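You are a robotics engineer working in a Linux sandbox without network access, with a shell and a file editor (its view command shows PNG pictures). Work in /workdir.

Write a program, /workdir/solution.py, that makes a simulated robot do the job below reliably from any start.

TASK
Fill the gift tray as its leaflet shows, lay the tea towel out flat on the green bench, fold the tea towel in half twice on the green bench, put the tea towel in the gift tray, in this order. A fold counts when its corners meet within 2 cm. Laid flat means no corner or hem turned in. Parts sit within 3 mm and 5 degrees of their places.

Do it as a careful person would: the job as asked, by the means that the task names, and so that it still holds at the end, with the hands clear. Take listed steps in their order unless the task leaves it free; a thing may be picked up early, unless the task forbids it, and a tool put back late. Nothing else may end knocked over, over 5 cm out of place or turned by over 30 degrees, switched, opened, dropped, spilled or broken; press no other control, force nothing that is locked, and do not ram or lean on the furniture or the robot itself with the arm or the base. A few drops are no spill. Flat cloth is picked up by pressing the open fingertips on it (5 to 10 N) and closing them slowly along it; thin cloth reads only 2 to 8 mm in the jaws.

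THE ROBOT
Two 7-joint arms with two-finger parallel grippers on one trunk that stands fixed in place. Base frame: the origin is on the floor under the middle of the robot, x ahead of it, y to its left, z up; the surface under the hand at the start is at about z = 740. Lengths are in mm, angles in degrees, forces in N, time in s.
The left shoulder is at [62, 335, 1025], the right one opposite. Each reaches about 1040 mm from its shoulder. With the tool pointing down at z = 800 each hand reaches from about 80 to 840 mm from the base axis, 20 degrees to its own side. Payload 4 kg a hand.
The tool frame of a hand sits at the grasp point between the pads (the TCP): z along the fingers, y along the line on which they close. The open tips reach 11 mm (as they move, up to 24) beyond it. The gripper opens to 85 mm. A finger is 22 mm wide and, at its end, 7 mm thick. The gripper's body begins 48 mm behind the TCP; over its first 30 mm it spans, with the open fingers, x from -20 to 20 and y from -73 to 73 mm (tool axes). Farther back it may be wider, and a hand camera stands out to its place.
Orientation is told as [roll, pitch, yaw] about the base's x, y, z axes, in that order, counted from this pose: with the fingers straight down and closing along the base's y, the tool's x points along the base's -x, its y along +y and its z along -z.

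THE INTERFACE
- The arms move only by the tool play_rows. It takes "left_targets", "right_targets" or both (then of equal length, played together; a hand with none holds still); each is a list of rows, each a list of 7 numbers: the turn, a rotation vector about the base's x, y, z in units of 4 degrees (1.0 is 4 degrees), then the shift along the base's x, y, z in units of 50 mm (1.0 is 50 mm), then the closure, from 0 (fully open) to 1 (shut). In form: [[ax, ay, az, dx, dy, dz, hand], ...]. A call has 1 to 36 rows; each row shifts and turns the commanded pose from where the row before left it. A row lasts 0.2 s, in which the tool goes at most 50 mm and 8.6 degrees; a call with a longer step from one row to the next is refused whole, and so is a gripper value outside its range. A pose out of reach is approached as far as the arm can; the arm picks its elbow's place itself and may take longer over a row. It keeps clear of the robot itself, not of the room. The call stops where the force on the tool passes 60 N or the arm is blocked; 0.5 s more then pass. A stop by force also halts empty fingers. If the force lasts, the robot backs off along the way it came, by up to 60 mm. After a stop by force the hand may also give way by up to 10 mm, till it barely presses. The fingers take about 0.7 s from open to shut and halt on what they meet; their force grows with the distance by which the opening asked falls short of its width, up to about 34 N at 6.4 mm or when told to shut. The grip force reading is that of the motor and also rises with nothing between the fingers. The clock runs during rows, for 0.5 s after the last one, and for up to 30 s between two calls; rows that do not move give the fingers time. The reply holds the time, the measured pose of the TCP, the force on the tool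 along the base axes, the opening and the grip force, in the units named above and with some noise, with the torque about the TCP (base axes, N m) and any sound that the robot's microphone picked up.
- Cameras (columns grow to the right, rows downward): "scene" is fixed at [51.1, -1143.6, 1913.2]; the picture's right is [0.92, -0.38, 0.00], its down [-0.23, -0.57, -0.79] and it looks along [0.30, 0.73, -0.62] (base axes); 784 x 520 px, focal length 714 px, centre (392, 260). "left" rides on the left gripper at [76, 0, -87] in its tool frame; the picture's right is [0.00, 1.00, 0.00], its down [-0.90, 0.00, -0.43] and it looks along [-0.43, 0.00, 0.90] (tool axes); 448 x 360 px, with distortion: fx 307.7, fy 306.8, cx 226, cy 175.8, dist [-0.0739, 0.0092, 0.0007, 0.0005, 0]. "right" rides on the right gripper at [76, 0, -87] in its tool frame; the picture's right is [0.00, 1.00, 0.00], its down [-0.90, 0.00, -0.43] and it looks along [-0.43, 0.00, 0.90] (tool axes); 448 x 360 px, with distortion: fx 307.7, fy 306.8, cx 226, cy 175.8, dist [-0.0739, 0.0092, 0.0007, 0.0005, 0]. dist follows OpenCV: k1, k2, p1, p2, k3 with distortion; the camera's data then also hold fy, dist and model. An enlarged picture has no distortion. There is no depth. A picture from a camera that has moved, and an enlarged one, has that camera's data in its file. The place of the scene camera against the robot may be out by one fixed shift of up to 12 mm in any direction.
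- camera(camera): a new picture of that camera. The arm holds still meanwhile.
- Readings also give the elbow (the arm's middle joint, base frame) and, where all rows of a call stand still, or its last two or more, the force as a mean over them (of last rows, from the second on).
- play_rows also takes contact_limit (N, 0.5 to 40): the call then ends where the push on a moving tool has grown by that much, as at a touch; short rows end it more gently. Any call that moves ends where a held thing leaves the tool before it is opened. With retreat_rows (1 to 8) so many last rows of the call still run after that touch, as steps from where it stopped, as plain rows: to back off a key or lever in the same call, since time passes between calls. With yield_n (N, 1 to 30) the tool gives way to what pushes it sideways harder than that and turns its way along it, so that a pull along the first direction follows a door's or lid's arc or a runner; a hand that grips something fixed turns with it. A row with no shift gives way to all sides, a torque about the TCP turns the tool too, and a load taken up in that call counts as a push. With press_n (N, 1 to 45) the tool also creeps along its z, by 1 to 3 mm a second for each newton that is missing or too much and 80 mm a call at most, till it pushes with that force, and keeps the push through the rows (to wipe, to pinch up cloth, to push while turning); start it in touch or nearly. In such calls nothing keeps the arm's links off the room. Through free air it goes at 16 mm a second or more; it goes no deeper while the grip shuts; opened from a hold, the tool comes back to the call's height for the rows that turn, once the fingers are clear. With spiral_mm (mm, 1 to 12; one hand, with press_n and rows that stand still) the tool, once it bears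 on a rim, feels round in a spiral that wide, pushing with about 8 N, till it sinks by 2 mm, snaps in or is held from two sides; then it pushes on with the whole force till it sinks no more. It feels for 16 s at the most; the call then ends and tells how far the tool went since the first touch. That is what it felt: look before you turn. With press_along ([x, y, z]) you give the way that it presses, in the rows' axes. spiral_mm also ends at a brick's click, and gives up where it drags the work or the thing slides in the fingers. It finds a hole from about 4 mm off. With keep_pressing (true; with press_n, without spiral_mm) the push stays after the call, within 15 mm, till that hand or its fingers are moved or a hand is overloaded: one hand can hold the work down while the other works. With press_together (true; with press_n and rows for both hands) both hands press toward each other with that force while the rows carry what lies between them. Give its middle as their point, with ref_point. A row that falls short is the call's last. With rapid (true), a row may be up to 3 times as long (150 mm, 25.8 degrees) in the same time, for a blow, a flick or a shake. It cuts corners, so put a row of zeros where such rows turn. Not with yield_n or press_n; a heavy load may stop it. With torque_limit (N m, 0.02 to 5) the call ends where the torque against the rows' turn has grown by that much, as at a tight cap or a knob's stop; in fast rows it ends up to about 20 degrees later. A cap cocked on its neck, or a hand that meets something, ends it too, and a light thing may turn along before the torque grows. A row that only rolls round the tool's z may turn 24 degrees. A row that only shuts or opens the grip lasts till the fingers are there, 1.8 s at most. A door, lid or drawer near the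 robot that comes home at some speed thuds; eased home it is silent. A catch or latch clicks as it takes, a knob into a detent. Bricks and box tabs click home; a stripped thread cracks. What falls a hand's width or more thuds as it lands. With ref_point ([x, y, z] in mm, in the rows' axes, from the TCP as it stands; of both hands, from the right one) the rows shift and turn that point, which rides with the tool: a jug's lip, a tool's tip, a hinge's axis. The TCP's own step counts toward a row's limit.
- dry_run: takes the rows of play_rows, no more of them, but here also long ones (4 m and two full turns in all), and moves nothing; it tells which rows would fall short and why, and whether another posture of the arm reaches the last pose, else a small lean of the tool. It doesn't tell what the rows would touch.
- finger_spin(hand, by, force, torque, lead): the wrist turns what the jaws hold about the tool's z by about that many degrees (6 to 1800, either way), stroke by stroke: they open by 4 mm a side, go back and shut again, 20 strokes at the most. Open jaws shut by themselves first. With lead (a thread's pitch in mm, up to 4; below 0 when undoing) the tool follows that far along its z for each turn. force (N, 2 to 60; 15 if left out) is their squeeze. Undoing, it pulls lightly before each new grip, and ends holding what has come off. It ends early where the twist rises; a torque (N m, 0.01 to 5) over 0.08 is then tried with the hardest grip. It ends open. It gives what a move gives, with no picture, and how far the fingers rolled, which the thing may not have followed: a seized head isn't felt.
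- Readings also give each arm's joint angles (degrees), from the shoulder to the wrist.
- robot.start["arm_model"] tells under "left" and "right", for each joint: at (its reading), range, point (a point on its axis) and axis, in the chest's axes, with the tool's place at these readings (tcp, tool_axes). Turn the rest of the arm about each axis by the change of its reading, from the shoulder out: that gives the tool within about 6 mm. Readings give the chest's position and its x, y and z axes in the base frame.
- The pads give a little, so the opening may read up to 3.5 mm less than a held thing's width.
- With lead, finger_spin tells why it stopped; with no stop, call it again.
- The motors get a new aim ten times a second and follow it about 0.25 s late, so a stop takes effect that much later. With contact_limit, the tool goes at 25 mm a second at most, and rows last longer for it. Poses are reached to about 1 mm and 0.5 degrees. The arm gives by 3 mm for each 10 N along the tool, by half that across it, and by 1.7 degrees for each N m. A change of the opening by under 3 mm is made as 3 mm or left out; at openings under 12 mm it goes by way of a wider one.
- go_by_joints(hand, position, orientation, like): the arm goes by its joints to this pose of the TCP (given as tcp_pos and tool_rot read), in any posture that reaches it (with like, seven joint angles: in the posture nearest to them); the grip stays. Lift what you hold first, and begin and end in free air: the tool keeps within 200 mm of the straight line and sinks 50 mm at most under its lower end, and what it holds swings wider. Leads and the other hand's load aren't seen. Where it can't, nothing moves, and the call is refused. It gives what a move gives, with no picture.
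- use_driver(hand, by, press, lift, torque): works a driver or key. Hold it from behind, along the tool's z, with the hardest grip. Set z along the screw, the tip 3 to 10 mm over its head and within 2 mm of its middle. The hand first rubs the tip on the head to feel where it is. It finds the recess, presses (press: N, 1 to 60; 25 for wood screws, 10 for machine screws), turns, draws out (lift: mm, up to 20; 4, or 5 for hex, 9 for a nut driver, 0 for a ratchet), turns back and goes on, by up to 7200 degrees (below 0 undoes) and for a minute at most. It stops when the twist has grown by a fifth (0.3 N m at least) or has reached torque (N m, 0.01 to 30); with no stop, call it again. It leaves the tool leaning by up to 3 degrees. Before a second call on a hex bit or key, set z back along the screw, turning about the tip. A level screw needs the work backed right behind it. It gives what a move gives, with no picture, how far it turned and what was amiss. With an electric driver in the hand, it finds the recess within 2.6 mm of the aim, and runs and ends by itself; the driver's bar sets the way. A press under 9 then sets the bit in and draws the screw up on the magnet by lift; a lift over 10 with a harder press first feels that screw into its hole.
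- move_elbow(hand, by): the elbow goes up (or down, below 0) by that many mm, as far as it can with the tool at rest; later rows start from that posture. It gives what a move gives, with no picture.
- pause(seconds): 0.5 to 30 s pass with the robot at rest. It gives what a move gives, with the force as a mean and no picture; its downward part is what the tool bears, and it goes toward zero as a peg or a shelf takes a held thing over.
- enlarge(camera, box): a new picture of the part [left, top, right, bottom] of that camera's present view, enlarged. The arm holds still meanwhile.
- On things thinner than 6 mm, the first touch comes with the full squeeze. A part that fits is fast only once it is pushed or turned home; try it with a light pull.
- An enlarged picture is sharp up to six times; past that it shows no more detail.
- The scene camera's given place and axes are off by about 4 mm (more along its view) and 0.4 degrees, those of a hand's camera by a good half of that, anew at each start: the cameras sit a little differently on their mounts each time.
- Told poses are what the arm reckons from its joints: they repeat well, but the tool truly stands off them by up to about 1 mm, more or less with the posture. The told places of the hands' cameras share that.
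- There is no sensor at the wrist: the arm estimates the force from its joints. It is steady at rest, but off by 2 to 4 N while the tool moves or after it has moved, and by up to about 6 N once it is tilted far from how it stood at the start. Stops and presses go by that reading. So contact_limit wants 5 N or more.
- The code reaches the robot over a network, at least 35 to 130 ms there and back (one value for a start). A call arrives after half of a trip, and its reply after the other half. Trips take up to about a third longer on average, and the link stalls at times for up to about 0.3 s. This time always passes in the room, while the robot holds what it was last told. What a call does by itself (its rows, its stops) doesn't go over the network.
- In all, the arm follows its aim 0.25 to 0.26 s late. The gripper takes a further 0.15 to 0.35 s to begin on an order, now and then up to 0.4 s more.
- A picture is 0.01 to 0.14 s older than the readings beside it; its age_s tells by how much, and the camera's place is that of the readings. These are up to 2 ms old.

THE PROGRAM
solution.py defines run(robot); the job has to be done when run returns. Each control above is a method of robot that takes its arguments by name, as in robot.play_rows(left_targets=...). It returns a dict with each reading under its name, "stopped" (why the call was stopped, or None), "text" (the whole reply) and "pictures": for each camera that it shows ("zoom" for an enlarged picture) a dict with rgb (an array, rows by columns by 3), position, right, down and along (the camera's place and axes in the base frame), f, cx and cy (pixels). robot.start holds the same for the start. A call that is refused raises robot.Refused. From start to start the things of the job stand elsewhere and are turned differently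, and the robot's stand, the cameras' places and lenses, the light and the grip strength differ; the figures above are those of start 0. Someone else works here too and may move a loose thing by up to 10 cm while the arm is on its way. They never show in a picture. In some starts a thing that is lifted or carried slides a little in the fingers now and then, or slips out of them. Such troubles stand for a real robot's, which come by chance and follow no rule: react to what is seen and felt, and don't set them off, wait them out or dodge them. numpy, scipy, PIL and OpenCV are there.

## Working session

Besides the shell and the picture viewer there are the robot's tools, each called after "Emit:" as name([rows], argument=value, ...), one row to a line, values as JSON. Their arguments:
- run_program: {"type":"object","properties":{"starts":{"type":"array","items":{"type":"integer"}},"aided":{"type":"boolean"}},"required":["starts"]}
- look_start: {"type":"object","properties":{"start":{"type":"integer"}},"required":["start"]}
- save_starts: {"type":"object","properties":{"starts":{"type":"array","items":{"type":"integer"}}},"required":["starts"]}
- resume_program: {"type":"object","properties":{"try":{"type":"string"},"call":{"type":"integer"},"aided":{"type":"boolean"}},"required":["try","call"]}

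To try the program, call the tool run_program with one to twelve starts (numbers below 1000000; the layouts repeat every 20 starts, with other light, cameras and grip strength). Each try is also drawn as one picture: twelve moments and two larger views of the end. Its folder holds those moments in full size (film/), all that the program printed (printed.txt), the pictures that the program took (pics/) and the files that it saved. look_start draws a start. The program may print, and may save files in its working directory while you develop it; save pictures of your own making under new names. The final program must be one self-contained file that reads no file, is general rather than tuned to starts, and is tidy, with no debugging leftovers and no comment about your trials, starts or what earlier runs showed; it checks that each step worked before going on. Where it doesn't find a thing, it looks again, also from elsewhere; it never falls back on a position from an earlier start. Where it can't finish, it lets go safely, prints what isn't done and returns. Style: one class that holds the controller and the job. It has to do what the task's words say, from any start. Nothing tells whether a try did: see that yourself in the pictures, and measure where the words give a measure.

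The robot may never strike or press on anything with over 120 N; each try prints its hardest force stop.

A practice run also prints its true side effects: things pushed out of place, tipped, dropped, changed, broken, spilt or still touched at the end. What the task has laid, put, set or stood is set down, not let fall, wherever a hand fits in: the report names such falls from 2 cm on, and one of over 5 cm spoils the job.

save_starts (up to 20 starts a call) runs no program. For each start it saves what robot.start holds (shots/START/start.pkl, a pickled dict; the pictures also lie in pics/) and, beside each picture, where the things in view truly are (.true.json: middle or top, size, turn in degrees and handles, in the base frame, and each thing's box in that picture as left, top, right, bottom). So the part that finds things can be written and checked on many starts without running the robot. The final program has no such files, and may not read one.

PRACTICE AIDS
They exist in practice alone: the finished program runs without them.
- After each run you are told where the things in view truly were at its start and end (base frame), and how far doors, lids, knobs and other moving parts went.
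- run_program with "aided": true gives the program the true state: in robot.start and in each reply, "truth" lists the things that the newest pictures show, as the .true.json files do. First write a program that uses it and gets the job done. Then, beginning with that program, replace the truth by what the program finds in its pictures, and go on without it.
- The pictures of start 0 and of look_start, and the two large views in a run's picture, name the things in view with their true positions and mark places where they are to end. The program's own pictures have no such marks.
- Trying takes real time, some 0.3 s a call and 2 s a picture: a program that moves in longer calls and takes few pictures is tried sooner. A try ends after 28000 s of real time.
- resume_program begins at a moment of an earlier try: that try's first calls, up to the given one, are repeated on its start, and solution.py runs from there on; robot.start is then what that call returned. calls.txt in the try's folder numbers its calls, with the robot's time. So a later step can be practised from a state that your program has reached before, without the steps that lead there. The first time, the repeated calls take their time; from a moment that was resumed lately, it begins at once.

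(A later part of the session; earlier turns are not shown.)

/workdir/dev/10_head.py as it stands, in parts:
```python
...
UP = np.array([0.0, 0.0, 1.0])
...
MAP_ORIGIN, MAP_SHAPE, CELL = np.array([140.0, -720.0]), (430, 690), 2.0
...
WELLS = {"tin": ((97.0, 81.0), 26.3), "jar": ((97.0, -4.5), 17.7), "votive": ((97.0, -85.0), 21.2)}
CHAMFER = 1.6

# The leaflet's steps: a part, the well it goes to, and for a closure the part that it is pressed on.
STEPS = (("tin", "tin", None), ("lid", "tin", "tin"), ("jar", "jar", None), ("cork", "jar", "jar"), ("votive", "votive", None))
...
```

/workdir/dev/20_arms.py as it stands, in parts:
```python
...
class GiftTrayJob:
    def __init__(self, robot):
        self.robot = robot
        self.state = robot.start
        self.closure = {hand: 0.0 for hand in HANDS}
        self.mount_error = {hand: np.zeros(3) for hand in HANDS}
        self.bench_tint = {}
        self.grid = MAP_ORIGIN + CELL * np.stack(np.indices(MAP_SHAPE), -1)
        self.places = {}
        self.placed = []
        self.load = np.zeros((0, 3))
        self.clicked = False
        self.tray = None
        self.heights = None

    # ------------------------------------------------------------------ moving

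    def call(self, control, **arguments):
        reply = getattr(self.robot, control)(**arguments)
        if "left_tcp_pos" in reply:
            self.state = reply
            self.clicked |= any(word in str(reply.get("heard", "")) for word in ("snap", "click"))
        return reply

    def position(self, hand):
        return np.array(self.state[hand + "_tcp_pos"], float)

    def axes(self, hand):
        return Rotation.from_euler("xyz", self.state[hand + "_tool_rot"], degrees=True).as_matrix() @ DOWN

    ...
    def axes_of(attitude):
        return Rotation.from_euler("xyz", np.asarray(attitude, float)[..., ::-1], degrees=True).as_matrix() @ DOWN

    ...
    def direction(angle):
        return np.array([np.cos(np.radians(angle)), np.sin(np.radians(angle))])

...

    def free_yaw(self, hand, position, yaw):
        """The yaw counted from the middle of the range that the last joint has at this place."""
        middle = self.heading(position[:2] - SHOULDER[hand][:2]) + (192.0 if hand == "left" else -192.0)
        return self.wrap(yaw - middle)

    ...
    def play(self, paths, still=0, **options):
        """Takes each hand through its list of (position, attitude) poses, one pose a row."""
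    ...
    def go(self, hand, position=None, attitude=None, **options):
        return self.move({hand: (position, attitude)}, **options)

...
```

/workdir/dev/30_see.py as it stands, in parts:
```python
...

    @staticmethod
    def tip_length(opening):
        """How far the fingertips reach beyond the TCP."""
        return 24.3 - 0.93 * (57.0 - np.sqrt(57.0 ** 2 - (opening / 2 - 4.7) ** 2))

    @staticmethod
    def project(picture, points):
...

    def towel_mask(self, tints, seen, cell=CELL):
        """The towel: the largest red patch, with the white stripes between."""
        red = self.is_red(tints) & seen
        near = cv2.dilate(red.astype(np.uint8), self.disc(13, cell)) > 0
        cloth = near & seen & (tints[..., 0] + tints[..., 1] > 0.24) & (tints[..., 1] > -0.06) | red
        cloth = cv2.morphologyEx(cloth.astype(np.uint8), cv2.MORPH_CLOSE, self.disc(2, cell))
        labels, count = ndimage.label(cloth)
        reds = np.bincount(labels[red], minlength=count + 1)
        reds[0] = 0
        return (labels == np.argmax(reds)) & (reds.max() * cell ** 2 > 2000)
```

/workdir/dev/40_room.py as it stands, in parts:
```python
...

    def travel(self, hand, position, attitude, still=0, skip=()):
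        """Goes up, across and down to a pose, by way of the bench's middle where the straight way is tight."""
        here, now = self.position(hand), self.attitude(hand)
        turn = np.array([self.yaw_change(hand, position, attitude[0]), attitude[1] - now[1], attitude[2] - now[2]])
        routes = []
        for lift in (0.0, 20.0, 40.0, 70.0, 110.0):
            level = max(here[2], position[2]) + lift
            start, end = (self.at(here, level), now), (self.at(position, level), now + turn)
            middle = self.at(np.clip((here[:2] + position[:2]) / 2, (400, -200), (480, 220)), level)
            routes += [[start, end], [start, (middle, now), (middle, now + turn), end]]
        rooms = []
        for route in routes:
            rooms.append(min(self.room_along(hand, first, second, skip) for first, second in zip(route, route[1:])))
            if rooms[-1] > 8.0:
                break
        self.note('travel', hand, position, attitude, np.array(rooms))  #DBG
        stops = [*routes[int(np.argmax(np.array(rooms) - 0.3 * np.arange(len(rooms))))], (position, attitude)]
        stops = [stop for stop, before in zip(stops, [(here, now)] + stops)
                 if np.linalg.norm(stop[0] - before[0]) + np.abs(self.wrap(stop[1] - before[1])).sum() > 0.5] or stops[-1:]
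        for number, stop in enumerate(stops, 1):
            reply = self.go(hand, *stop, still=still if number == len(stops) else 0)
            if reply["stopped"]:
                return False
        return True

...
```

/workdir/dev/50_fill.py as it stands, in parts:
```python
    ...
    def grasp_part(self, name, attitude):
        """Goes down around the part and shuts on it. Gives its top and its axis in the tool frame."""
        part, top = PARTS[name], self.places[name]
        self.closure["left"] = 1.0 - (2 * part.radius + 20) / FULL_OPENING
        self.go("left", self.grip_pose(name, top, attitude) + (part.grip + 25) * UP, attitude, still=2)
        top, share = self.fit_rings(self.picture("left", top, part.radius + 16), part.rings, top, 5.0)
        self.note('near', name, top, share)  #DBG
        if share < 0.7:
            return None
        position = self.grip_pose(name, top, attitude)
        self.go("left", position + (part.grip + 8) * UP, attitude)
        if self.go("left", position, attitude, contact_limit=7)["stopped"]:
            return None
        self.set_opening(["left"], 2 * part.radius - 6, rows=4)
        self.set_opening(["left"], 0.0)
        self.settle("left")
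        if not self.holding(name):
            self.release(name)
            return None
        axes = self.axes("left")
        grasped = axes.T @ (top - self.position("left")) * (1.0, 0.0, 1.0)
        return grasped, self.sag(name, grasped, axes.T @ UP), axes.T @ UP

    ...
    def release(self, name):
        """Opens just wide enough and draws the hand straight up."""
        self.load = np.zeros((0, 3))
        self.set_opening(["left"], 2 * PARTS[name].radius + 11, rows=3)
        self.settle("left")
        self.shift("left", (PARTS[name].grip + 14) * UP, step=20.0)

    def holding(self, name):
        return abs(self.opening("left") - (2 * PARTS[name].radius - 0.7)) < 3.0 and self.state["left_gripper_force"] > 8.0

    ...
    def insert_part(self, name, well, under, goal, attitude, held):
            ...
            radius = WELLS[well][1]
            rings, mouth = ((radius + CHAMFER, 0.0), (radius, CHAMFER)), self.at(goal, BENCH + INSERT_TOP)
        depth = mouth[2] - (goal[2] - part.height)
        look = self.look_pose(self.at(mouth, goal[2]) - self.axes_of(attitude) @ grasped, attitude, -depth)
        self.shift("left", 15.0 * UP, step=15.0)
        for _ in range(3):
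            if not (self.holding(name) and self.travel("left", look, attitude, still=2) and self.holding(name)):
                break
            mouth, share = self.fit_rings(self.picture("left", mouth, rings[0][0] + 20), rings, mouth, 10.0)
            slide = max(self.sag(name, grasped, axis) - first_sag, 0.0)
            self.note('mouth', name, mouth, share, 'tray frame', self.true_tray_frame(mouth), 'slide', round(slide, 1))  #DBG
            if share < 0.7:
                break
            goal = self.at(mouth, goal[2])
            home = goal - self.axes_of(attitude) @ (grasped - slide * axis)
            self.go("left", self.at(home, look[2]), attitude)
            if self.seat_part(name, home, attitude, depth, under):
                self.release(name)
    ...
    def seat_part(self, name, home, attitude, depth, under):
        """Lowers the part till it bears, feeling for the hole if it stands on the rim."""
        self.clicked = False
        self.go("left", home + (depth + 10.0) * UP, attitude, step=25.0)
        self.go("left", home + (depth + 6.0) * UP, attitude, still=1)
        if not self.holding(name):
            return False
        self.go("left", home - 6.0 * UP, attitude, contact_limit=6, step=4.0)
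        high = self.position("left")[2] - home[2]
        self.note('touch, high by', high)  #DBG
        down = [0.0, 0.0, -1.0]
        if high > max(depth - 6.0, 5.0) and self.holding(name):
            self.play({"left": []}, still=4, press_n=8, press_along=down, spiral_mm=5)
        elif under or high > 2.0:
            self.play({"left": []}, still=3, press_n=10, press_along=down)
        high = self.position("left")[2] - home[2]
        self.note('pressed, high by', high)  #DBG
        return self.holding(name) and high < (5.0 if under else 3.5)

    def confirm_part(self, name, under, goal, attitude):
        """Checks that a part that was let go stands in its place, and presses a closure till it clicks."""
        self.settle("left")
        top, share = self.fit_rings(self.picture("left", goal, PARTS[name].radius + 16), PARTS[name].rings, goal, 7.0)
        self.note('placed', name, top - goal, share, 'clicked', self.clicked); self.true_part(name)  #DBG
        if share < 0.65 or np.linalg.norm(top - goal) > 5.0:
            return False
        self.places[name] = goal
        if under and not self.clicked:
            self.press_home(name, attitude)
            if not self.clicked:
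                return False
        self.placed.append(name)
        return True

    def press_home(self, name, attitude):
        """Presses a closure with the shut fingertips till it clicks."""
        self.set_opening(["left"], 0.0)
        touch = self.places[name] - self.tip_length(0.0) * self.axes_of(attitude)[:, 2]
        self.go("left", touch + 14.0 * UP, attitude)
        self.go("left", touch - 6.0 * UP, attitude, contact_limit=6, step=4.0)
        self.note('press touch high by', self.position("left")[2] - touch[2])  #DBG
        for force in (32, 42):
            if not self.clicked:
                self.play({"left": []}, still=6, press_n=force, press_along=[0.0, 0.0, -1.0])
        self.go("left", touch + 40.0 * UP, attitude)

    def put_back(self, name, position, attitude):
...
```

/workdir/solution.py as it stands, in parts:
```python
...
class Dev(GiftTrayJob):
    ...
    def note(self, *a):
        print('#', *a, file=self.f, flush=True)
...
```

```bash
cd /workdir && cat dev/60_towel.py
```

```text
    # ------------------------------------------------------------------ seeing the towel

    def plan_bench(self):
        """Finds the free stretch of the bench and the place on it where the towel is folded."""
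        x, y = self.grid[:, 0, 0], self.grid[0, :, 1]
        free = self.largest((self.heights[(x > self.front) & (x < 580)] == BENCH).all(axis=0) & (y > -470) & (y < 240))
        self.zone = y[free].min(), y[free].max()
        ahead = np.array([1.0, 0.0])
        far, options = max(305.0, self.front + 24.0) + WIDTH, []
        for middle in np.arange(self.zone[0] + LENGTH / 2 + 25, self.zone[1] - LENGTH / 2 - 25, 10.0):
            ends = {hand: np.array([far - 30.0, middle + side * (LENGTH / 2 - INSET)]) for hand, side in SIDE.items()}
            options.append((self.free_lean(ends, {"left": 270.0, "right": 90.0}, ahead) - 0.1 * abs(middle + 110.0), middle))
        if not options:
            raise Failed("there is no room for the towel on the bench")
        self.spot = np.array([far - WIDTH / 2, max(options)[1]])
        self.note('R zone', self.zone, self.spot, max(options))  #DBG

    def view_towel(self):
        """Looks down on the towel with both hands, and over the whole bench if it is not wholly in view."""
        self.rise(900.0)
        self.closure = dict.fromkeys(HANDS, 0.0)
        self.move({hand: ((450.0, self.spot[1] + 190.0 * side, 1120.0), (-90.0 * side, 8.0, 0.0)) for hand, side in SIDE.items()}, still=2)
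        shape = self.shape_of([self.picture(hand) for hand in HANDS], whole=True) or self.shape_of(self.survey())
        if shape is None:
            raise Failed("the tea towel was not found")
        return shape

    def shape_of(self, pictures, height=BENCH + 3.0, whole=False):
        tints, seen = self.from_above(pictures, height)
        mask = ndimage.binary_fill_holes(self.towel_mask(tints, seen))
        self.debug_shape(pictures, tints, seen, mask)  #DBG
        if not mask.any() or whole and (ndimage.binary_dilation(mask) & ~seen).sum() > 10:
            return None
        mask = self.largest(ndimage.binary_erosion(mask, self.disc(CELL)) | self.is_red(tints) & mask)
        points = self.grid[mask & ~ndimage.binary_erosion(mask)]
        box = cv2.boxPoints(cv2.minAreaRect(points.astype(np.float32)))
        left = self.unit(max(box[1] - box[0], box[2] - box[1], key=np.linalg.norm))
        left *= np.sign(left[1] + 1e-6)
        ahead = -self.leftward(left)
        corners = np.array([self.extreme(points, way) for way in (left - ahead, left + ahead, ahead - left, -left - ahead)])
        slopes = np.stack(np.gradient(cv2.GaussianBlur(tints[..., 0], (0, 0), 0.7)), -1)
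        return Shape(mask, points, slopes * ndimage.binary_erosion(mask, self.disc(6))[..., None], corners, left, ahead)

    def extreme(self, points, way):
        """Where the points reach farthest in a direction."""
        way = self.unit(way)
        reach = points @ way
        point = points[reach > reach.max() - 2.0].mean(axis=0)
        return point + (reach.max() - point @ way) * way

    def stripes_along(self, shape, region, way):
        """The share of the pattern in a region that runs in this direction."""
        slopes = shape.stripes[region]
        return ((slopes @ self.leftward(way)) ** 2).sum() / ((slopes ** 2).sum() + 1e-3)

    def corner_angle(self, shape, point, radius=24.0):
        return 360.0 * shape.mask[np.linalg.norm(self.grid - point, axis=-1) < radius].mean()

    def is_folded(self, shape, folds):
        """Whether the towel lies as a clean rectangle of the size that it has after so many folds.

        A layer that lies off the others makes the outline larger, by half its error in the direction of the fold.
        """
        size = np.array([LENGTH / (2 if folds == 2 else 1), WIDTH / (2 if folds else 1)])
        under, over = ((14.0, 10.0), (20.0, 20.0), (24.0, 20.0))[folds], ((12.0, 12.0), (14.0, 9.0), (10.0, 16.0))[folds]
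        a, b, c, d = shape.corners
        errors = np.linalg.norm([[a - d, b - a], [b - c, c - d]], axis=-1) - size
        filled = shape.mask.sum() * CELL ** 2 / cv2.contourArea(shape.corners.astype(np.float32))
        angles = [self.corner_angle(shape, corner) for corner in shape.corners]
        stripes = [self.stripes_along(shape, np.linalg.norm(self.grid - corner, axis=-1) < 75.0, shape.left) for corner in shape.corners]
        if np.abs(errors).max() < 50: self.note('R folded?', folds, errors.ravel(), round(filled, 3), np.array(angles).round(), np.array(stripes).round(2).tolist())  #DBG
        return bool((errors > -np.array(under)).all() and (errors < over).all() and 0.96 < filled < 1.1
                    and max(angles) < (118.0 if folds == 0 else 140.0) and min(stripes) > 0.8)

    def tips_of(self, shape):
        hull = cv2.convexHull(shape.points.astype(np.float32))
        return cv2.approxPolyDP(hull, 7.0, True)[:, 0].astype(float)

    def find_hem(self, shape):
        """The left and the right end of a long hem that lies uppermost, and the direction from it into the cloth."""
        tips, middle, options = self.tips_of(shape), self.grid[shape.mask].mean(axis=0), [(-np.inf, None)]
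        for first, second in itertools.permutations(tips, 2):
            length, along = np.linalg.norm(first - second), self.unit(first - second)
            if along[1] > 0.3 and LENGTH - 60 < length < LENGTH + 20:
                inward = self.leftward(along) * np.sign(self.leftward(along) @ (middle - first))
                depth, way = (self.grid - second) @ inward, (self.grid - second) @ along
                band = (depth > 10) & (depth < 70) & (way > 30) & (way < length - 30)
                covered, striped = shape.mask[band].mean(), self.stripes_along(shape, band, along)
                blunt = sum(max(self.corner_angle(shape, end) - 100.0, 0.0) for end in (first, second))
                self.note('hem?', first, second, round(length), round(covered, 2), round(striped, 2), round(blunt), round(depth[shape.mask].max()))  #DBG
                if covered > 0.7 and striped > 0.7 and depth[shape.mask].max() > 0.65 * WIDTH:
                    merit = striped - abs(length - LENGTH) / 150 - blunt / 200 + 0.08 * inward[0]
                    options.append((merit, (first, second, inward)))
        return max(options, key=lambda option: option[0])[1]

    def find_corner(self, hand, guess, outward, reach=35.0):
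        """Looks closely at the place of a corner; gives where the cloth reaches farthest outward there."""
        grid = guess + np.stack(np.mgrid[-90:91, -90:91], -1)
        picture = self.picture(hand)
        tints, seen = self.from_above([picture], BENCH + 3.0, grid)
        mask = self.towel_mask(tints, seen, 1.0, 200.0) & (np.linalg.norm(grid - guess, axis=-1) < reach + 15.0)
        mask = ndimage.binary_erosion(mask) | self.is_red(tints) & mask
        corner = self.extreme(grid[mask], outward) if mask.any() else None
        self.debug_corner(picture, guess, corner)  #DBG
        return corner if corner is not None and np.linalg.norm(corner - guess) < reach else None
```

```bash
cd /workdir && cat dev/70_cloth.py; cat dev/dbg.py; cat exp/towel.py exp/all.py; cat tools/build.py
```

```text
    # ------------------------------------------------------------------ handling cloth

    def tip_grip(self, shape, tip):
        """A grip across a tip of the outline, with a finger on either side of it."""
        inward = self.unit(self.grid[shape.mask & (np.linalg.norm(self.grid - tip, axis=-1) < 45.0)].mean(axis=0) - tip)
        return Grip(tip, -inward, INSET * inward, self.leftward(inward), 64.0, 0.0)

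    def hem_grips(self, first, second, inward):
        """Grips at the left and the right end of a hem, each with one finger on the bench and one on the cloth."""
        along = self.unit(first - second)
        return {hand: Grip(end, self.unit(side * along - inward), 10.0 * inward - side * INSET * along, inward, 40.0, 10.0)
                for (hand, side), end in zip(SIDE.items(), (first, second))}

    def grip_attitude(self, hand, grip, camera_side):
        """The attitude for a grip that leaves room around the hand; None if there is none."""
        tip = self.at(grip.corner + grip.offset, BENCH + 6.0)
        columns, options = self.obstacles(tip, towel=False), [(-np.inf, None)]
        for yaw, tilt in itertools.product(self.heading(grip.across) + np.array([90.0, -90.0]), (0.0, 14.0, -14.0)):
            position, attitude = self.pose(tip, (yaw, tilt, 0.0), grip.width)
            room = self.clearance(columns, position, attitude, grip.width)
            if self.reaches(hand, position, attitude) and room > 1.0 and tip[0] > self.front + 10.0:
                options.append((min(room, 8.0) - 0.3 * abs(tilt) - 3.0 * self.direction(yaw) @ camera_side, attitude))
        return max(options, key=lambda option: option[0])[1]

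    def pinch(self, grips, camera_side=None):
        """Looks at each corner from close by, presses the open fingertips down there and closes them slowly."""
        attitudes = {hand: self.grip_attitude(hand, grip, grip.outward if camera_side is None else camera_side) for hand, grip in grips.items()}
        if any(attitude is None for attitude in attitudes.values()):
            raise Failed("the towel lies out of reach")

        def poses(height):
            return {hand: self.pose(self.at(grip.corner + grip.offset, height), attitudes[hand], grip.width) for hand, grip in grips.items()}

        self.move({hand: (self.at(pose[0], max(self.position(hand)[2] - 120.0, 900.0)), pose[1]) for hand, pose in poses(850.0).items()})
        self.move(poses(850.0), still=2)
        corners = {hand: self.find_corner(hand, grip.corner, grip.outward) for hand, grip in grips.items()}
        if any(corner is None for corner in corners.values()):
            raise Failed("the towel was moved")
        grips = {hand: grip._replace(corner=corners[hand]) for hand, grip in grips.items()}
        self.closure.update({hand: 1.0 - grip.width / FULL_OPENING for hand, grip in grips.items()})
        self.move(poses(BENCH + 35.0), step=25.0, still=1)
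        self.move(poses(BENCH + 5.0), step=12.0)
        self.play({hand: [] for hand in grips}, still=4, press_n=8, press_along=list(-UP))
        rows = {}
        for hand, grip in grips.items():
            widths = np.r_[np.linspace(grip.width, 8.0, 9), np.zeros(4)]
            creeps = -np.diff(widths, prepend=grip.width) * grip.creep / grip.width
            rows[hand] = [[0.0, 0.0, 0.0, *(creep * grip.across / 50.0), 0.0, 1.0 - width / FULL_OPENING] for creep, width in zip(creeps, widths)]
            self.closure[hand] = 1.0
        self.play_rows(rows, press_n=8, press_along=list(-UP))
        self.debug_held('pinched', grips)  #DBG
        self.check_hold(grips)
        return corners

    def holds_cloth(self, hand):
        return self.closure[hand] == 1.0 and 0.9 < self.opening(hand) < 25.0

    def check_hold(self, hands):
        if not all(self.holds_cloth(hand) for hand in hands):
            raise Failed("the towel is not in the fingers")

    def carry(self, goals, **options):
        """Moves the fingertips of hands that hold cloth to (point, attitude) goals."""
        poses = {hand: self.pose(np.asarray(tip, float), self.attitude(hand) if attitude is None else attitude) for hand, (tip, attitude) in goals.items()}
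        for _ in range(2):
            stopped = self.move(poses, **options)["stopped"]
            self.check_hold(goals)
            if not stopped or "contact_limit" in options:
                return
        raise Failed("the arm is held up")

    def free_lean(self, ends, yaws, way):
        """How far hands that set a hem down can lean onward, so that it falls that way, and still draw off."""
        for angle in np.arange(30.0, 0.0, -5.0):
            poses = [(hand, *self.pose(self.at(end + on * way, BENCH + up), self.leaning(yaws[hand], way, share * angle)))
                     for hand, end in ends.items() for on, up, share in ((0.0, 8.0, 1.0), (45.0, 52.0, 0.5))]
            if all(self.reaches(hand, position, attitude) and self.clearance(self.obstacles(position, towel=False), position, attitude, 20.0) > 3.0
                   for hand, position, attitude in poses):
                return angle
        return 0.0

    def let_go(self, yaws, way, lean):
        """Opens a little and draws the fingers off over the hem, which strokes it down."""
        for width, steps in ((14.0, [(0, 1, 1.0), (0, 2, 1.0), (0, 3, 1.0), (0, 4, 1.0)]),
                             (20.0, [(6, 3, 0.95), (14, 7, 0.85), (24, 13, 0.75), (35, 23, 0.65), (45, 40, 0.5), (45, 65, 0.35)])):
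            self.closure.update(dict.fromkeys(yaws, 1.0 - width / FULL_OPENING))
            self.play({hand: [self.pose(self.tip(hand) + self.at(on * way, up), self.leaning(yaw, way, share * lean)) for on, up, share in steps]
                       for hand, yaw in yaws.items()})

    def iron(self, points, yaws):
        """Presses curled corners flat with the shut fingertips."""
        self.closure.update(dict.fromkeys(points, 1.0))
        for height, step in ((60.0, 45.0), (8.0, 15.0)):
            self.move({hand: self.pose(self.at(point, BENCH + height), (yaws[hand], 0.0, 0.0)) for hand, point in points.items()}, step=step, still=1)
        self.play({hand: [] for hand in points}, still=4, press_n=10)
        self.move({hand: (self.position(hand) + 40.0 * UP, None) for hand in points}, step=20.0)

    def free_hands(self):
        """Sets cloth that is still held down on the free part of the bench, opens and lifts the hands."""
        hands = [hand for hand in HANDS if self.holds_cloth(hand)]
        if hands:
            middle = np.mean([self.tip(hand) for hand in hands], axis=0)
            if middle[2] > BENCH + 45.0:
                over = np.clip(middle[:2], self.spot - (30.0, 100.0), self.spot + (60.0, 100.0)) - middle[:2]
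                self.move({hand: (self.position(hand) + self.at(over, 0.0), None) for hand in hands}, step=30.0)
                self.move({hand: (self.position(hand) - (middle[2] - BENCH - 30.0) * UP, None) for hand in hands}, step=30.0)
            self.set_opening(hands, 40.0, rows=3)
        self.rise(900.0)

    def park(self, hand):
        """Takes a hand out of the other's way."""
        self.go(hand, (430.0, 300.0 if hand == "left" else -480.0, 1100.0), (90.0 * SIDE[hand], 0.0, 0.0))

    # ------------------------------------------------------------------ the towel's steps

    def pack_towel(self):
        """Looks at the towel and does the step that its shape calls for, till it lies folded in the tray."""
        self.plan_bench()
        folds, refolds = -1, 0
        for _ in range(45):
            try:
                shape = self.view_towel()
                reached = next((count for count in (folds + 1, folds) if 0 <= count <= 2 and self.is_folded(shape, count)), -1)
                refolds = refolds + 1 if reached == folds else 0
                folds = reached if refolds < 4 else -1
                self.done[1:] = JOBS[1:1 + (folds > -1) + (folds > 1)]
                self.note('R STATE', self.n, round(self.state['t']), 'folds', folds, self.steps[-3:])  #DBG
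                if (self.fold_lengthwise, self.fold_across, self.put_in_tray, self.spread_out)[folds](shape):
                    return
            except (Failed, self.robot.Refused) as trouble:
                print("trying again:", trouble)
                self.note('R TROUBLE', self.n, trouble)  #DBG
                self.steps.append("trouble")
                self.free_hands()
        raise Failed("the towel could not be managed")

    def spread_out(self, shape):
        """One step toward a flat towel: by a long hem if one shows, else by two opposite corners, else find a corner."""
        tips = self.tips_of(shape)
        first, second = max(itertools.permutations(tips, 2), key=lambda pair: np.linalg.norm(pair[0] - pair[1]) + 0.01 * (pair[0][1] - pair[1][1]))
        recent = [step for step in self.steps if step != "trouble"]
        hem = self.find_hem(shape) if recent[-4:] != ["hem"] * 4 else None
        if hem is not None:
            self.steps.append("hem")
            self.pinch(self.hem_grips(*hem))
            self.lay_out(LENGTH - 2 * INSET, WIDTH, self.spot[0] + WIDTH / 2 - 30.0)
        elif recent[-1:] == ["trail"] and np.linalg.norm(first - second) > LENGTH + 20:
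            self.steps.append("diagonal")
            self.pinch({"left": self.tip_grip(shape, first), "right": self.tip_grip(shape, second)})
            self.lay_out(np.hypot(LENGTH, WIDTH) - 2 * INSET - 15.0, WIDTH - 40.0, self.spot[0] + WIDTH / 2 - 30.0)
        else:
            origin = self.trailed_by if recent[-1:] == ["trail"] else self.grid[shape.mask].mean(axis=0)
            tips = sorted(tips, key=lambda tip: -np.linalg.norm(tip - origin))
            grips = [(hand, self.tip_grip(shape, tip)) for tip in tips for hand in (HANDS if tip[1] > self.spot[1] else HANDS[::-1])]
            usable = [(hand, grip) for hand, grip in grips if self.grip_attitude(hand, grip, grip.outward) is not None]
            if not usable:
                raise Failed("the towel lies out of reach")
            self.trail(*usable[(self.steps[-4:].count("trouble") // 2 * 2) % len(usable)])

    def trail(self, hand, grip):
        """Lets the towel hang from one point and draws it out along the bench; its far end is then a corner."""
        self.park(self.other(hand))
        self.pinch({hand: grip})
        start, end = (self.zone[0] + 85.0, self.zone[1] - 40.0) if hand == "left" else (self.zone[1] - 85.0, self.zone[0] + 40.0)
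        start, end = np.array([self.spot[0] - 20.0, start]), np.array([self.spot[0] - 10.0, end])
        reach = self.unit(SHOULDER[hand][:2] - start)
        yaw = self.heading(reach)
        self.carry({hand: (self.at(self.tip(hand), 900.0), None)}, step=35.0)
        self.carry({hand: (self.at(self.spot, 1200.0), self.leaning(yaw, reach, 25.0))}, step=40.0)
        self.carry({hand: (self.at(start, 1250.0), self.leaning(yaw, reach, 48.0))}, step=30.0, still=3)
        self.debug_held('hanging', [hand])  #DBG
        self.carry({hand: (self.at(end - 50.0 * self.unit(end - start), 800.0), (90.0 * SIDE[hand], 0.0, 0.0))}, step=28.0)
        self.carry({hand: (self.at(end, 755.0), None)}, step=20.0)
        self.set_opening([hand], 45.0, rows=3)
        self.steps.append("trail")
        self.trailed_by = end

    def lay_out(self, span, drop, far):
        """Lifts the towel by the two points in the hands, stretches it and draws it onto the bench from the front."""
        ahead, yaws = np.array([1.0, 0.0]), {hand: -90.0 * side for hand, side in SIDE.items()}
        gap = min(np.linalg.norm(self.tip("left") - self.tip("right")) - 15.0, span - 15.0)
        ends = {hand: np.array([far, self.spot[1] + side * span / 2]) for hand, side in SIDE.items()}
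        lean = self.free_lean(ends, yaws, ahead)

        def hold(x, z, gap, lean, **options):
            self.carry({hand: ((x, self.spot[1] + side * gap / 2, z), self.leaning(yaws[hand], ahead, lean)) for hand, side in SIDE.items()}, **options)

        self.carry({hand: (self.tip(hand) + self.at(8.0 * self.unit(self.tip(self.other(hand)) - self.tip(hand))[:2], 150.0), None) for hand in HANDS}, step=30.0)
        hold(450.0, BENCH + drop + 70.0, gap, 0.0, step=30.0)
        hold(450.0, BENCH + drop + 70.0, span, 0.0, contact_limit=6, step=5.0)
        span = self.tip("left")[1] - self.tip("right")[1]
        self.debug_held(f'stretched {span:.0f}', HANDS)  #DBG
        hold(225.0, BENCH + drop + 20.0, span, 20.0, step=25.0, still=3)
        hold(225.0, BENCH + drop - 40.0, span, 20.0, step=20.0)
        hold(400.0, BENCH + 70.0, span, 20.0, step=22.0)
        hold(far - 50.0, BENCH + 28.0, span, lean, step=20.0)
        hold(far, BENCH + 8.0, span, lean, step=12.0, still=1)
        self.let_go(yaws, ahead, lean)
        if self.steps[-1] == "hem":
            self.iron({hand: np.array([far + 14.0, self.spot[1] + side * (span / 2 + 8.0)]) for hand, side in SIDE.items()}, yaws)

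    def fold_over(self, targets, way, peak, low):
        """Carries a held hem over in an arc; a target is (corner that it is to meet, outward there, the hand's offset from it)."""
        yaws = {hand: self.attitude(hand)[0] for hand in targets}
        ends = {hand: corner + offset for hand, (corner, _, offset) in targets.items()}
        lean = self.free_lean(ends, yaws, way)
        count = int(max(np.linalg.norm(end - self.tip(hand)[:2]) for hand, end in ends.items()) / 16.0)
        paths = {hand: [] for hand in targets}
        for part, (hand, end) in itertools.product(np.arange(1, count) / count, ends.items()):
            height = low + peak * np.interp(part, [0.0, 0.12, 0.43, 0.57, 0.875, 1.0], [0.0, 0.35, 1.0, 1.0, 0.35, 0.0])
            attitude = self.leaning(yaws[hand], way, lean * np.clip((part - 0.25) / 0.55, 0.0, 1.0))
            paths[hand].append(self.pose(self.at((1.0 - part) * self.tip(hand)[:2] + part * end, height), attitude))
        if self.play(paths, still=2)["stopped"]:
            raise Failed("the fold was interrupted")
        self.check_hold(targets)
        corners = {}
        for hand, (corner, outward, offset) in targets.items():
            seen = self.find_corner(hand, corner, outward, 25.0)
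            corners[hand] = corner if seen is None else seen
        self.carry({hand: (self.at(corners[hand] + offset, low), None) for hand, (_, _, offset) in targets.items()}, step=8.0, still=1)
        self.debug_held(f'over lean {lean}', targets)  #DBG
        self.let_go(yaws, way, lean)
        return corners, yaws

    def fold_lengthwise(self, shape):
        """Lays the near hem on the far one."""
        self.steps.append("fold")
        (a, b, c, d), left, ahead = shape.corners, shape.left, shape.ahead
        self.pinch(self.hem_grips(a, d, ahead))
        targets = {hand: (corner - 8.0 * ahead, side * left + ahead, -30.0 * ahead - side * INSET * left)
                   for (hand, side), corner in zip(SIDE.items(), (b, c))}
        corners, yaws = self.fold_over(targets, ahead, 88.0, BENCH + 8.0)
        self.iron({hand: corners[hand] - 14.0 * (ahead + side * left) for hand, side in SIDE.items()}, yaws)

    def fold_across(self, shape):
        """Lays the right end of the folded strip on its left end."""
        self.steps.append("fold")
        (_, b, c, _), left, ahead = shape.corners, shape.left, shape.ahead
        self.park("left")
        self.pinch({"right": Grip(c, self.unit(ahead - left), 13.0 * left - 60.0 * ahead, left, 46.0, 11.5)}, ahead)
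        corners, yaws = self.fold_over({"right": (b - 5.0 * left, left + ahead, -34.0 * left - 58.0 * ahead)}, left, 140.0, BENCH + 11.0)
        self.iron({"right": corners["right"] - 16.0 * (left + ahead)}, yaws)

    def put_in_tray(self, shape):
        """Takes the packet across its closed corner, where every layer is caught, and draws it into the tray."""
        self.steps.append("tray")
        corner, inward = shape.corners[3], self.unit(shape.left + shape.ahead)
        along = self.direction(self.tray[2] + 90.0)
        along *= np.sign(along[0])
        across = self.leftward(along)
        middle = self.tray_point(COMPARTMENT[0])
        end = middle - (COMPARTMENT[1][1] / 2 - 36.0) * along + (COMPARTMENT[1][0] / 2 - 34.0) * across
        tail = self.unit(LENGTH * along - WIDTH * across)
        self.park("right")
        self.pinch({"left": Grip(corner, -inward, 29.0 * inward, self.leftward(inward), FULL_OPENING, 0.0)}, inward)
        yaw = self.attitude("left")[0] + self.heading(along) - self.heading(shape.left)
        grip = self.tip("left")[:2]
        self.carry({"left": (self.at(grip + 45.0 * inward, 870.0), None)}, step=22.0)
        self.carry({"left": (self.at(grip + 130.0 * inward, 1045.0), None)}, step=25.0)
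        self.debug_held('packet', ['left'])  #DBG
        self.carry({"left": (self.at(grip + 130.0 * inward, 1045.0), (yaw, 0.0, 0.0))})
        self.raise_elbow()
        self.carry({"left": (self.at(end + 255.0 * tail, 1045.0), None)}, step=20.0, still=3)
        self.carry({"left": (self.at(end + 255.0 * tail, 965.0), self.leaning(yaw, tail, 5.0))}, step=16.0, still=1)
        self.debug_held('over tray', ['left'])  #DBG
        self.raise_elbow()
        self.carry({"left": (self.at(end + 25.0 * tail, 775.0), self.leaning(yaw, tail, 22.0))}, step=15.0)
        self.carry({"left": (self.at(end, BENCH + 14.0), None)}, step=8.0, still=1)
        self.debug_held('in tray', ['left'])  #DBG
        self.set_opening(["left"], 32.0, rows=4)
        self.shift("left", self.at(10.0 * tail, 70.0), step=15.0)
        return self.lies_in_tray()

    def lies_in_tray(self):
        middle = self.tray_point(COMPARTMENT[0])
        self.closure["left"] = 0.0
        self.go("left", self.at(middle - (-20.0, 30.0), 1040.0), (90.0, 10.0, 0.0), still=2)
        shape = self.shape_of([self.picture("left")], BENCH + 10.0)
        if shape is None:
            return False
        inside = (np.abs(self.in_tray_frame(self.grid[shape.mask]) - COMPARTMENT[0]) < np.array(COMPARTMENT[1]) / 2 + 12.0).all(axis=1)
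        area = shape.mask.sum() * CELL ** 2 / (LENGTH * WIDTH / 4)
        self.note('R in tray', round(inside.mean(), 3), round(area, 2)); self.is_folded(shape, 2)  #DBG
        return inside.mean() > 0.9 and 0.75 < area < 1.2

    # ------------------------------------------------------------------ the job

    def run(self):
        try:
            self.fill_tray()
            self.done.append(JOBS[0])
            self.pack_towel()
            self.done = list(JOBS)
        except (Failed, self.robot.Refused) as trouble:
            print("stopped:", trouble)
        try:
            self.free_hands()
            self.rise(1000.0)
        except self.robot.Refused as trouble:
            print("the hands could not be cleared:", trouble)
        undone = [job for job in JOBS if job not in self.done]
        print("not done: " + "; ".join(undone) if undone else "all done")


import json, pickle, time, traceback
np.set_printoptions(precision=1, suppress=True, linewidth=250)
class Dev(GiftTrayJob):
    def __init__(self, robot):
        self.f = open('log.txt', 'w'); self.n = 0; self.truth = {}; self.t0 = time.time(); self.k = 0
        super().__init__(robot); self.take(robot.start)
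    def take(self, r):
        for o in r.get('truth') or []:
            self.truth[o['name'] + ('_top' if 'top' in o else '')] = o
    def note(self, *a):
        print('#', *a, file=self.f, flush=True)
    def call(self, control, **k):
        self.n += 1
        try: r = super().call(control, **k)
        except Exception as e:
            self.note('REFUSED', control, e); self.n -= 1; raise
        self.take(r)
        if 'left_tcp_pos' in r:
            hs = [h for h in HANDS if h + '_targets' in k or k.get('hand') == h] or HANDS
            o = {a: b for a, b in k.items() if 'targets' not in a}
            s = f"[{self.n} t{r['t']:.0f}] " + ('' if control == 'play_rows' else control + ' ') + (str(o) if o else '')
            for h in hs:
                s += f" {h[0].upper()} p{r[h+'_tcp_pos']} a{[round(v) for v in r[h+'_tool_rot'][::-1]]} F{r[h+'_wrist_force']} o{r[h+'_opening']} g{r[h+'_gripper_force']} j3={r[h+'_joint angles'][2]:.0f} j7={r[h+'_joint angles'][6]:.0f} ey={r[h+'_elbow'][1]:.0f}".replace(', ', ' ')
            extra = [l for l in r['text'].split('\n') if not l.startswith(('t:', 'left_', 'right_', 'chest', 'left joints', 'right joints'))]
            print(s, ' | '.join(extra), file=self.f, flush=True)
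        return r
    def dump(self, name, obj):
        self.k += 1; pickle.dump(obj, open(f'{self.k:03d}_{name}.pkl', 'wb'))
    def show(self, name, im):
        self.k += 1; cv2.imwrite(f'{self.k:03d}_{name}.jpg', np.clip(im, 0, 255).astype(np.uint8)[:, :, ::-1]); self.note('saved', f'{self.k:03d}_{name}')
    def true_towel(self):
        if not self.truth: return None
        t = self.truth.get('tea towel')
        if t: self.note('TRUE towel', np.array(t['own_corners']).astype(int).tolist(), t['lies_open'], t['top_z']); return np.array(t['own_corners'])
def run(robot):
    j = Dev(robot)
    try: experiment(j)
    except Exception: j.note(traceback.format_exc()); print('CRASH', traceback.format_exc()[-300:])
    j.note('real time', round(time.time() - j.t0))
def _debug_rings(self, picture, pts, share, score, args):
    self.dump('ring', ({k: v for k, v in picture.items() if k not in ('tint', 'free')}, args, self.mount_error, dict(self.truth))); self.k -= 1
    im = picture['rgb'].copy()
    im[picture['free'] < 0.5] //= 2
    for u, v in self.project(picture, pts[::2]):
        cv2.circle(im, (int(round(u)), int(round(v))), 1, (255, 0, 255), -1)
    cv2.putText(im, f'{share:.2f} {score:.2f}', (5, 350), 0, 0.6, (255, 255, 0), 2)
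    self.show('ring', im)
Dev.debug_rings = _debug_rings
NAMES = dict(zip(PARTS, ['candle tin', 'tin lid', 'match jar', 'jar cork', 'beeswax votive']))
def _true_part(self, name):
    o = self.truth.get(NAMES[name])
    if o: self.note('TRUE', name, o['centre'], o['foot_top_z'], 'tilt', o['tilt'], 'yaw', o['yaw'])
def _true_tray_frame(self, p):
    o = self.truth.get('gift tray')
    if not o: return None
    a = self.direction(o['yaw']); d = p[:2] - o['centre'][:2]
    return np.array([d @ a, d @ [-a[1], a[0]]])
Dev.true_part = _true_part; Dev.true_tray_frame = _true_tray_frame

def _resume(self):
    for h in HANDS: self.closure[h] = 1.0 if self.opening(h) < 12 else 1 - min(self.opening(h) / 85, 1)
Dev.resume = _resume
def _variant(self):
    import os
    for k in range(40):
        try: os.mkdir(f'/workdir/tmp_v/{k}'); return k
        except FileExistsError: continue
Dev.variant = _variant
def _true_line(self):
    t = self.truth.get('tea towel')
    if not t: return ''
    c = np.array(t['own_corners']); d = [round(np.linalg.norm(c[a] - c[b])) for a, b in ((0, 1), (3, 2), (0, 3), (1, 2), (0, 2), (1, 3))]
    return f"TRUE {c.astype(int).tolist()} open {t['lies_open']} top {t['top_z']:.0f} d {d}".replace(', ', ',')
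Dev.true_line = _true_line
def _rgb(t):
    g = np.exp(t[..., 2] + 5.0); return np.clip(np.dstack([g * np.exp(t[..., 0] - .23), g, g * np.exp(t[..., 1] - .21)]), 0, 255).astype(np.uint8)
def _debug_shape(self, pictures, tints, seen, mask):
    self.dump('shape', ([{k: v for k, v in p.items() if k not in ('tint', 'free')} for p in pictures], dict(self.truth), self.mount_error, self.bench_tint)); self.k -= 1
    im = _rgb(tints) * seen[..., None].astype(np.uint8)
    im[mask & ~ndimage.binary_erosion(mask)] = (0, 0, 255)
    t = self.truth.get('tea towel')
    for c in (t['own_corners'] if t else []):
        i, k = ((np.array(c[:2]) - MAP_ORIGIN) / CELL).round().astype(int); cv2.circle(im, (int(k), int(i)), 3, (255, 255, 0), 1)
    lo = 100 if not mask.any() or self.grid[mask][:, 1].mean() < 150 else 290
    self.show('shape', np.ascontiguousarray(im[10:290, lo:lo + 400][::-1, ::-1])); self.note('R view', self.true_line())
Dev.debug_shape = _debug_shape
def _debug_corner(self, picture, guess, corner):
    im = picture['rgb'].copy()
    for p, col in ((guess, (0, 0, 255)), (corner, (255, 255, 0))):
        if p is not None: cv2.circle(im, tuple(int(v) for v in self.project(picture, self.at(p, 743.0))), 4, col, 1)
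    self.show('corner', im)
    t = self.truth.get('tea towel'); near = None
    if t and corner is not None:
        c = np.array(t['own_corners']); near = (c - self.at(corner, 740))[np.argsort(np.linalg.norm(c[:, :2] - corner, axis=1))[:2]].round().tolist()
    self.note('corner', guess, corner, 'true minus seen', near)
Dev.debug_corner = _debug_corner
def _debug_held(self, what, hands):
    if self.truth:
        for h in hands: self.show(what.split()[0], self.call('camera', camera=h)['pictures'][h]['rgb'])
    self.note('R', what, self.n, [self.opening(h) for h in hands], [self.tip(h).round().astype(int).tolist() for h in hands], self.true_line())
Dev.debug_held = _debug_held
def _refind(self):
    self.resume(); self.survey(); self.placed = [s[0] for s in STEPS]; self.done = [JOBS[0]]
    for name, well, _ in STEPS: self.places[name] = self.at(self.tray_point(WELLS[well][0]), BENCH + SEAT[name] + PARTS[name].height)
Dev.refind = _refind
def experiment(j):
    j.refind()
    real=j.view_towel; n=[0]
    class Stop(Exception): pass
    def view():
        n[0]+=1
        if n[0]>9: raise Stop()
        return real()
    j.view_towel=view
    j.pack_towel(); j.rise(1000.0)
def experiment(j):
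    real=j.view_towel; n=[0]
    class Stop(Exception): pass
    def view():
        n[0]+=1
        if n[0]>12: raise Stop()
        return real()
    j.view_towel=view
    j.run()
import sys,glob
# build.py EXPERIMENT -> dev build ; build.py final -> clean build
src=''.join(open(f).read() for f in sorted(glob.glob('/workdir/dev/[0-9][0-9]_*.py')))
if sys.argv[1]=='final':
    src=''.join(l for l in src.splitlines(True) if '#DBG' not in l)+'\n\ndef run(robot):\n    GiftTrayJob(robot).run()\n'
else:
    src+=open('/workdir/dev/dbg.py').read()+open(f'/workdir/exp/{sys.argv[1]}.py').read()
out=sys.argv[2] if len(sys.argv)>2 else '/workdir/solution.py'
open(out,'w').write(src); compile(src,out,'exec')
```

```bash
cd /workdir && cat > /tmp/p.py <<'EOF'
import re
def sub(f, a, b, n=1):
    s=open(f).read()
    assert s.count(a)>=1, (f,a)
    if n==1: assert s.count(a)==1, (f,a,s.count(a))
    open(f,'w').write(s.replace(a,b))
EOF
cat > /tmp/a1.py <<'EOF'
exec(open('/tmp/p.py').read())
sub('dev/10_head.py','CHAMFER = 1.6\n','CHAMFER = 1.6\nCOMPARTMENT = (-38.0, 0.0), (188.0, 264.0)  # the free room beside the insert: middle and size\n')
s=open('dev/10_head.py').read()
s=s.rstrip('\n')+'''

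LENGTH, WIDTH = 434.0, 290.0  # the towel
INSET = 24.0  # how far from its corners a hem is held

# corners: near left, far left, far right, near right; left and ahead: along its long and short sides.
Shape = namedtuple("Shape", "mask points stripes corners left ahead")
# A pinch at corner + offset with the fingers this wide open along across; the hand creeps that way as they close.
Grip = namedtuple("Grip", "corner outward offset across width creep")
'''
open('dev/10_head.py','w').write(s)
sub('dev/20_arms.py','''        self.heights = None
''','''        self.heights = None
        self.heap = None
        self.front = None
        self.zone = None
        self.spot = None
        self.trailed_by = None
        self.steps = []
        self.done = []
''')
sub('dev/20_arms.py','''    @staticmethod
    def at(point, height):''','''    @staticmethod
    def leftward(vector):
        return np.array([-vector[1], vector[0]], float)

    @staticmethod
    def at(point, height):''')
sub('dev/20_arms.py','''    def free_yaw(self''','''    def tip(self, hand):
        """Where the shut fingertips are."""
        return self.position(hand) + self.tip_length(0.0) * self.axes(hand)[:, 2]

    def pose(self, tip, attitude, opening=0.0):
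        """The pose that has the middle between the fingertips at this point."""
        return np.asarray(tip, float) - self.tip_length(opening) * self.axes_of(attitude)[:, 2], np.asarray(attitude, float)

    def leaning(self, yaw, way, angle):
        """The attitude of a hand whose wrist leans from over the fingertips toward a direction."""
        lean = Rotation.from_rotvec(self.at(self.leftward(way), 0.0) * angle, degrees=True)
        return (lean * Rotation.from_euler("z", yaw, degrees=True)).as_euler("xyz", degrees=True)[::-1]

    def free_yaw(self''')
sub('dev/40_room.py','''    def travel(self''','''    def raise_elbow(self):
        """Keeps the left elbow from sinking outward to the wall."""
        if self.state["left_joint angles"][2] < -8.0:
            self.call("move_elbow", hand="left", by=120)

    def travel(self''')
sub('dev/30_see.py','def towel_mask(self, tints, seen, cell=CELL):','def towel_mask(self, tints, seen, cell=CELL, least=2000.0):')
sub('dev/30_see.py','cell ** 2 > 2000)','cell ** 2 > least)')
sub('dev/50_fill.py','''        down = [0.0, 0.0, -1.0]
        if high > max(depth - 6.0, 5.0) and self.holding(name):
            self.play({"left": []}, still=4, press_n=8, press_along=down, spiral_mm=5)
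        elif under or high > 2.0:
            self.play({"left": []}, still=3, press_n=10, press_along=down)
        high = self.position("left")[2] - home[2]
        self.note('pressed, high by', high)  #DBG
        return self.holding(name) and high < (5.0 if under else 3.5)
''','''        limit = 5.0 if under else 3.5
        if under or high > 2.5:
            self.play({"left": []}, still=6, press_n=10, press_along=list(-UP))
            self.note('pressed, high by', self.position("left")[2] - home[2])  #DBG
        if self.position("left")[2] - home[2] > limit and self.holding(name):
            self.play({"left": []}, still=4, press_n=8, press_along=list(-UP), spiral_mm=4)
            self.note('R spiral, high by', name, self.position("left")[2] - home[2])  #DBG
        return self.holding(name) and self.position("left")[2] - home[2] < limit
''')
sub('dev/50_fill.py','''                self.release(name)
                return self.confirm_part''','''                goal[:2] += (self.position("left") - home)[:2]
                self.release(name)
                return self.confirm_part''')
sub('dev/50_fill.py','if share < 0.65 or np.linalg.norm(top - goal) > 5.0:','if share < 0.6 or np.linalg.norm(top - goal) > 6.0:')
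sub('dev/50_fill.py','''        if under and not self.clicked:
            self.press_home(name, attitude)
            if not self.clicked:
                return False
''','''        if under and not self.clicked and not self.press_home(name, attitude):
            return False
''')
sub('dev/50_fill.py','''press_along=[0.0, 0.0, -1.0])
        self.go("left", touch + 40.0 * UP, attitude)
''','''press_along=list(-UP))
        level = abs(self.position("left")[2] - touch[2]) < 2.5
        self.note('R press home', name, self.clicked, self.position("left")[2] - touch[2])  #DBG
        self.go("left", touch + 40.0 * UP, attitude)
        return self.clicked or level
''')
sub('dev/50_fill.py','''"""Presses a closure with the shut fingertips till it clicks."""''','''"""Presses a closure with the shut fingertips; true if it clicks or is as low as it can be."""''')
sub('dev/50_fill.py','''            self.closure["left"] = 0.0
            self.travel(''','''            self.closure["left"] = 0.0
            self.raise_elbow()
            self.travel(''')
sub('dev/50_fill.py','''                break
            mouth, share =''','''                break
            self.raise_elbow()
            mouth, share =''')
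EOF
python3 /tmp/a1.py && python3 tools/build.py towel && python3 -c "
import ast,sys
import solution
" && python3 -m pyflakes solution.py 2>/dev/null | head; cat tools/res.sh tools/lg.py tools/off.py
```

```text
#!/bin/bash
# res.sh [runs] [cols] [width]: result lines + montage of the newest runs
cd /workdir; ds=$(ls -d runs/*/ | tail -${1:-1}); pics=""
for d in $ds; do echo $d $(date +%H:%M) calls $(wc -l < $d/calls.txt)
grep -e '^# R ' -e 'TRUE' -e FOLD -e reach -e 'left the' -e leant -e Error -e REFUSED -e 'real time' $d/log.txt | cut -c1-200; pics="$pics $(ls $d*.jpg 2>/dev/null)"; done
python3 tools/mont.py view/a.png ${2:-4} ${3:-400} $pics
import sys,re
# lg.py RUN FROM_REGEX N [all]  : compact view of a log
f=sys.argv[1]; f=f if '/' in f else 'runs/%s_start%s/log.txt'%tuple(f.split(':'))
pat=sys.argv[2]; n=int(sys.argv[3]); mode=sys.argv[4] if len(sys.argv)>4 else ''
skip=int(sys.argv[5]) if len(sys.argv)>5 else 0
on=False;k=0
for l in open(f):
    if not on and re.search(pat,l):
        if skip: skip-=1
        else: on=True
    if not on: continue
    l=l.rstrip()
    if l.startswith('['):
        if mode!='all' and not re.search('heard|left the tool|short|blocked|over 60|passed',l): continue
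        l=re.sub(r'head pan, tilt: \[.*?\]','',l); l=re.sub(r'; the commanded pose.*','',l); l=l.replace('the force on the tool changed by as much as was asked','touch').replace("'",'').replace('stopped in row','STOP r').replace('press_along: [0.0, 0.0, -1.0]','dn')
        if 'j' not in mode: l=re.sub(r' j3=\S+ j7=\S+ ey=\S+','',l) if mode!='allj' else l
    elif re.match(r'# (plan|stock|spot|mount|front|travel)',l) and mode!='all': continue
    elif l.startswith('# saved'): print(l[8:11],end=' '); continue
    print(re.sub(r'(\.\d\d)\d+',r'\1',l.replace('np.float64','').replace('array','').replace('. ',' ').replace('.0,',',').replace('.0]',']'))[:200]); k+=1
    if k>=n: break
import sys,os,pickle,subprocess,importlib.util,numpy as np,cv2
sys.path.insert(0,'/workdir/tools')
subprocess.check_call(['python3','/workdir/tools/build.py','none','/tmp/sol_dev.py'])
sp=importlib.util.spec_from_file_location('S','/tmp/sol_dev.py'); S=importlib.util.module_from_spec(sp); sys.modules['S']=S; sp.loader.exec_module(S)
import mont
class Stub:
    start=pickle.load(open('/workdir/shots/0/start.pkl','rb'))
def job(verbose=True):
    cwd=os.getcwd(); os.makedirs('/tmp/off',exist_ok=True); os.chdir('/tmp/off'); j=S.Dev(Stub()); os.chdir(cwd)
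    j.note=print if verbose else (lambda *a:None); j.ims=[]; j.show=lambda n,im: j.ims.append(np.clip(im,0,255).astype(np.uint8)); j.dump=lambda *a:None
    return j
def dev(j,p): return j.develop(dict(p),p['hand'],p['tcp'],p['opening'])
def rgb(t):
    g=np.exp(t[...,2]+5.0); return np.clip(np.dstack([g*np.exp(t[...,0]-.23),g,g*np.exp(t[...,1]-.21)]),0,255).astype(np.uint8)
def save(ims,cols,size=None,f='/workdir/view/a.png'): cv2.imwrite(f,mont.montage([np.ascontiguousarray(i[:,:,::-1]) for i in ims],cols,size))
```

```bash
cd /workdir && cat > tools/check.py <<'EOF'
import ast,sys,re,builtins,symtable
f=sys.argv[1] if len(sys.argv)>1 else '/workdir/solution.py'
s=open(f).read(); t=ast.parse(s)
defs={n.name for n in ast.walk(t) if isinstance(n,ast.FunctionDef)}
stored={n.attr for n in ast.walk(t) if isinstance(n,ast.Attribute) and isinstance(n.ctx,ast.Store)}
used={n.attr for n in ast.walk(t) if isinstance(n,ast.Attribute) and isinstance(n.ctx,ast.Load) and isinstance(n.value,ast.Name) and n.value.id in('self','j')}
print('undefined attrs',used-defs-stored)
allattr={n.attr for n in ast.walk(t) if isinstance(n,ast.Attribute) and isinstance(n.ctx,ast.Load)}
cls=[n for n in t.body if isinstance(n,ast.ClassDef) and n.name=='GiftTrayJob'][0]
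print('unused methods',{n.name for n in cls.body if isinstance(n,ast.FunctionDef)}-allattr-{'__init__'})
print('unused attrs',stored-allattr)
top=symtable.symtable(s,f,'exec'); g={x.get_name() for x in top.get_symbols() if x.is_assigned() or x.is_imported() or x.is_namespace()}
refs=set()
def walk(tb):
    for x in tb.get_symbols():
        if x.is_global() and x.is_referenced():
            refs.add(x.get_name())
            if x.get_name() not in g and not hasattr(builtins,x.get_name()): print('undefined',x.get_name(),tb.get_name())
        elif tb.get_type()=='function' and x.is_local() and not x.is_referenced() and not x.is_parameter() and x.get_name()!='_' and not any(c.lookup(x.get_name()).is_free() for c in tb.get_children() if x.get_name() in c.get_identifiers()): print('unused local',x.get_name(),tb.get_name())
    for c in tb.get_children(): walk(c)
walk(top); print('unused globals',g-refs-{x.get_name() for x in top.get_symbols() if x.is_referenced()}-{'run'})
EOF
python3 tools/build.py final /tmp/final.py; python3 tools/check.py /tmp/final.py; python3 tools/check.py | head -3; wc /tmp/final.py
```

```text
undefined attrs set()
unused methods set()
unused attrs set()
unused local first play_rows
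unused local parts move
unused local shift move
unused local target set_opening
unused local steps set_opening
unused local corners develop
unused local side develop
unused local plane calibrate
unused local pixels sample
unused local half outline
unused local tip outline
unused local back outline
unused local radius outline
unused local merit plan_part
unused local share sag
unused local across insert_part
unused local along hem_grips
unused local steps let_go
unused local yaw let_go
unused local height iron
unused local over free_hands
unused local offset fold_over
unused local left fold_lengthwise
unused local corners fold_lengthwise
unused globals set()
undefined attrs set()
unused methods {'run'}
unused attrs {'variant'}
 1221  8091 69797 /tmp/final.py
```

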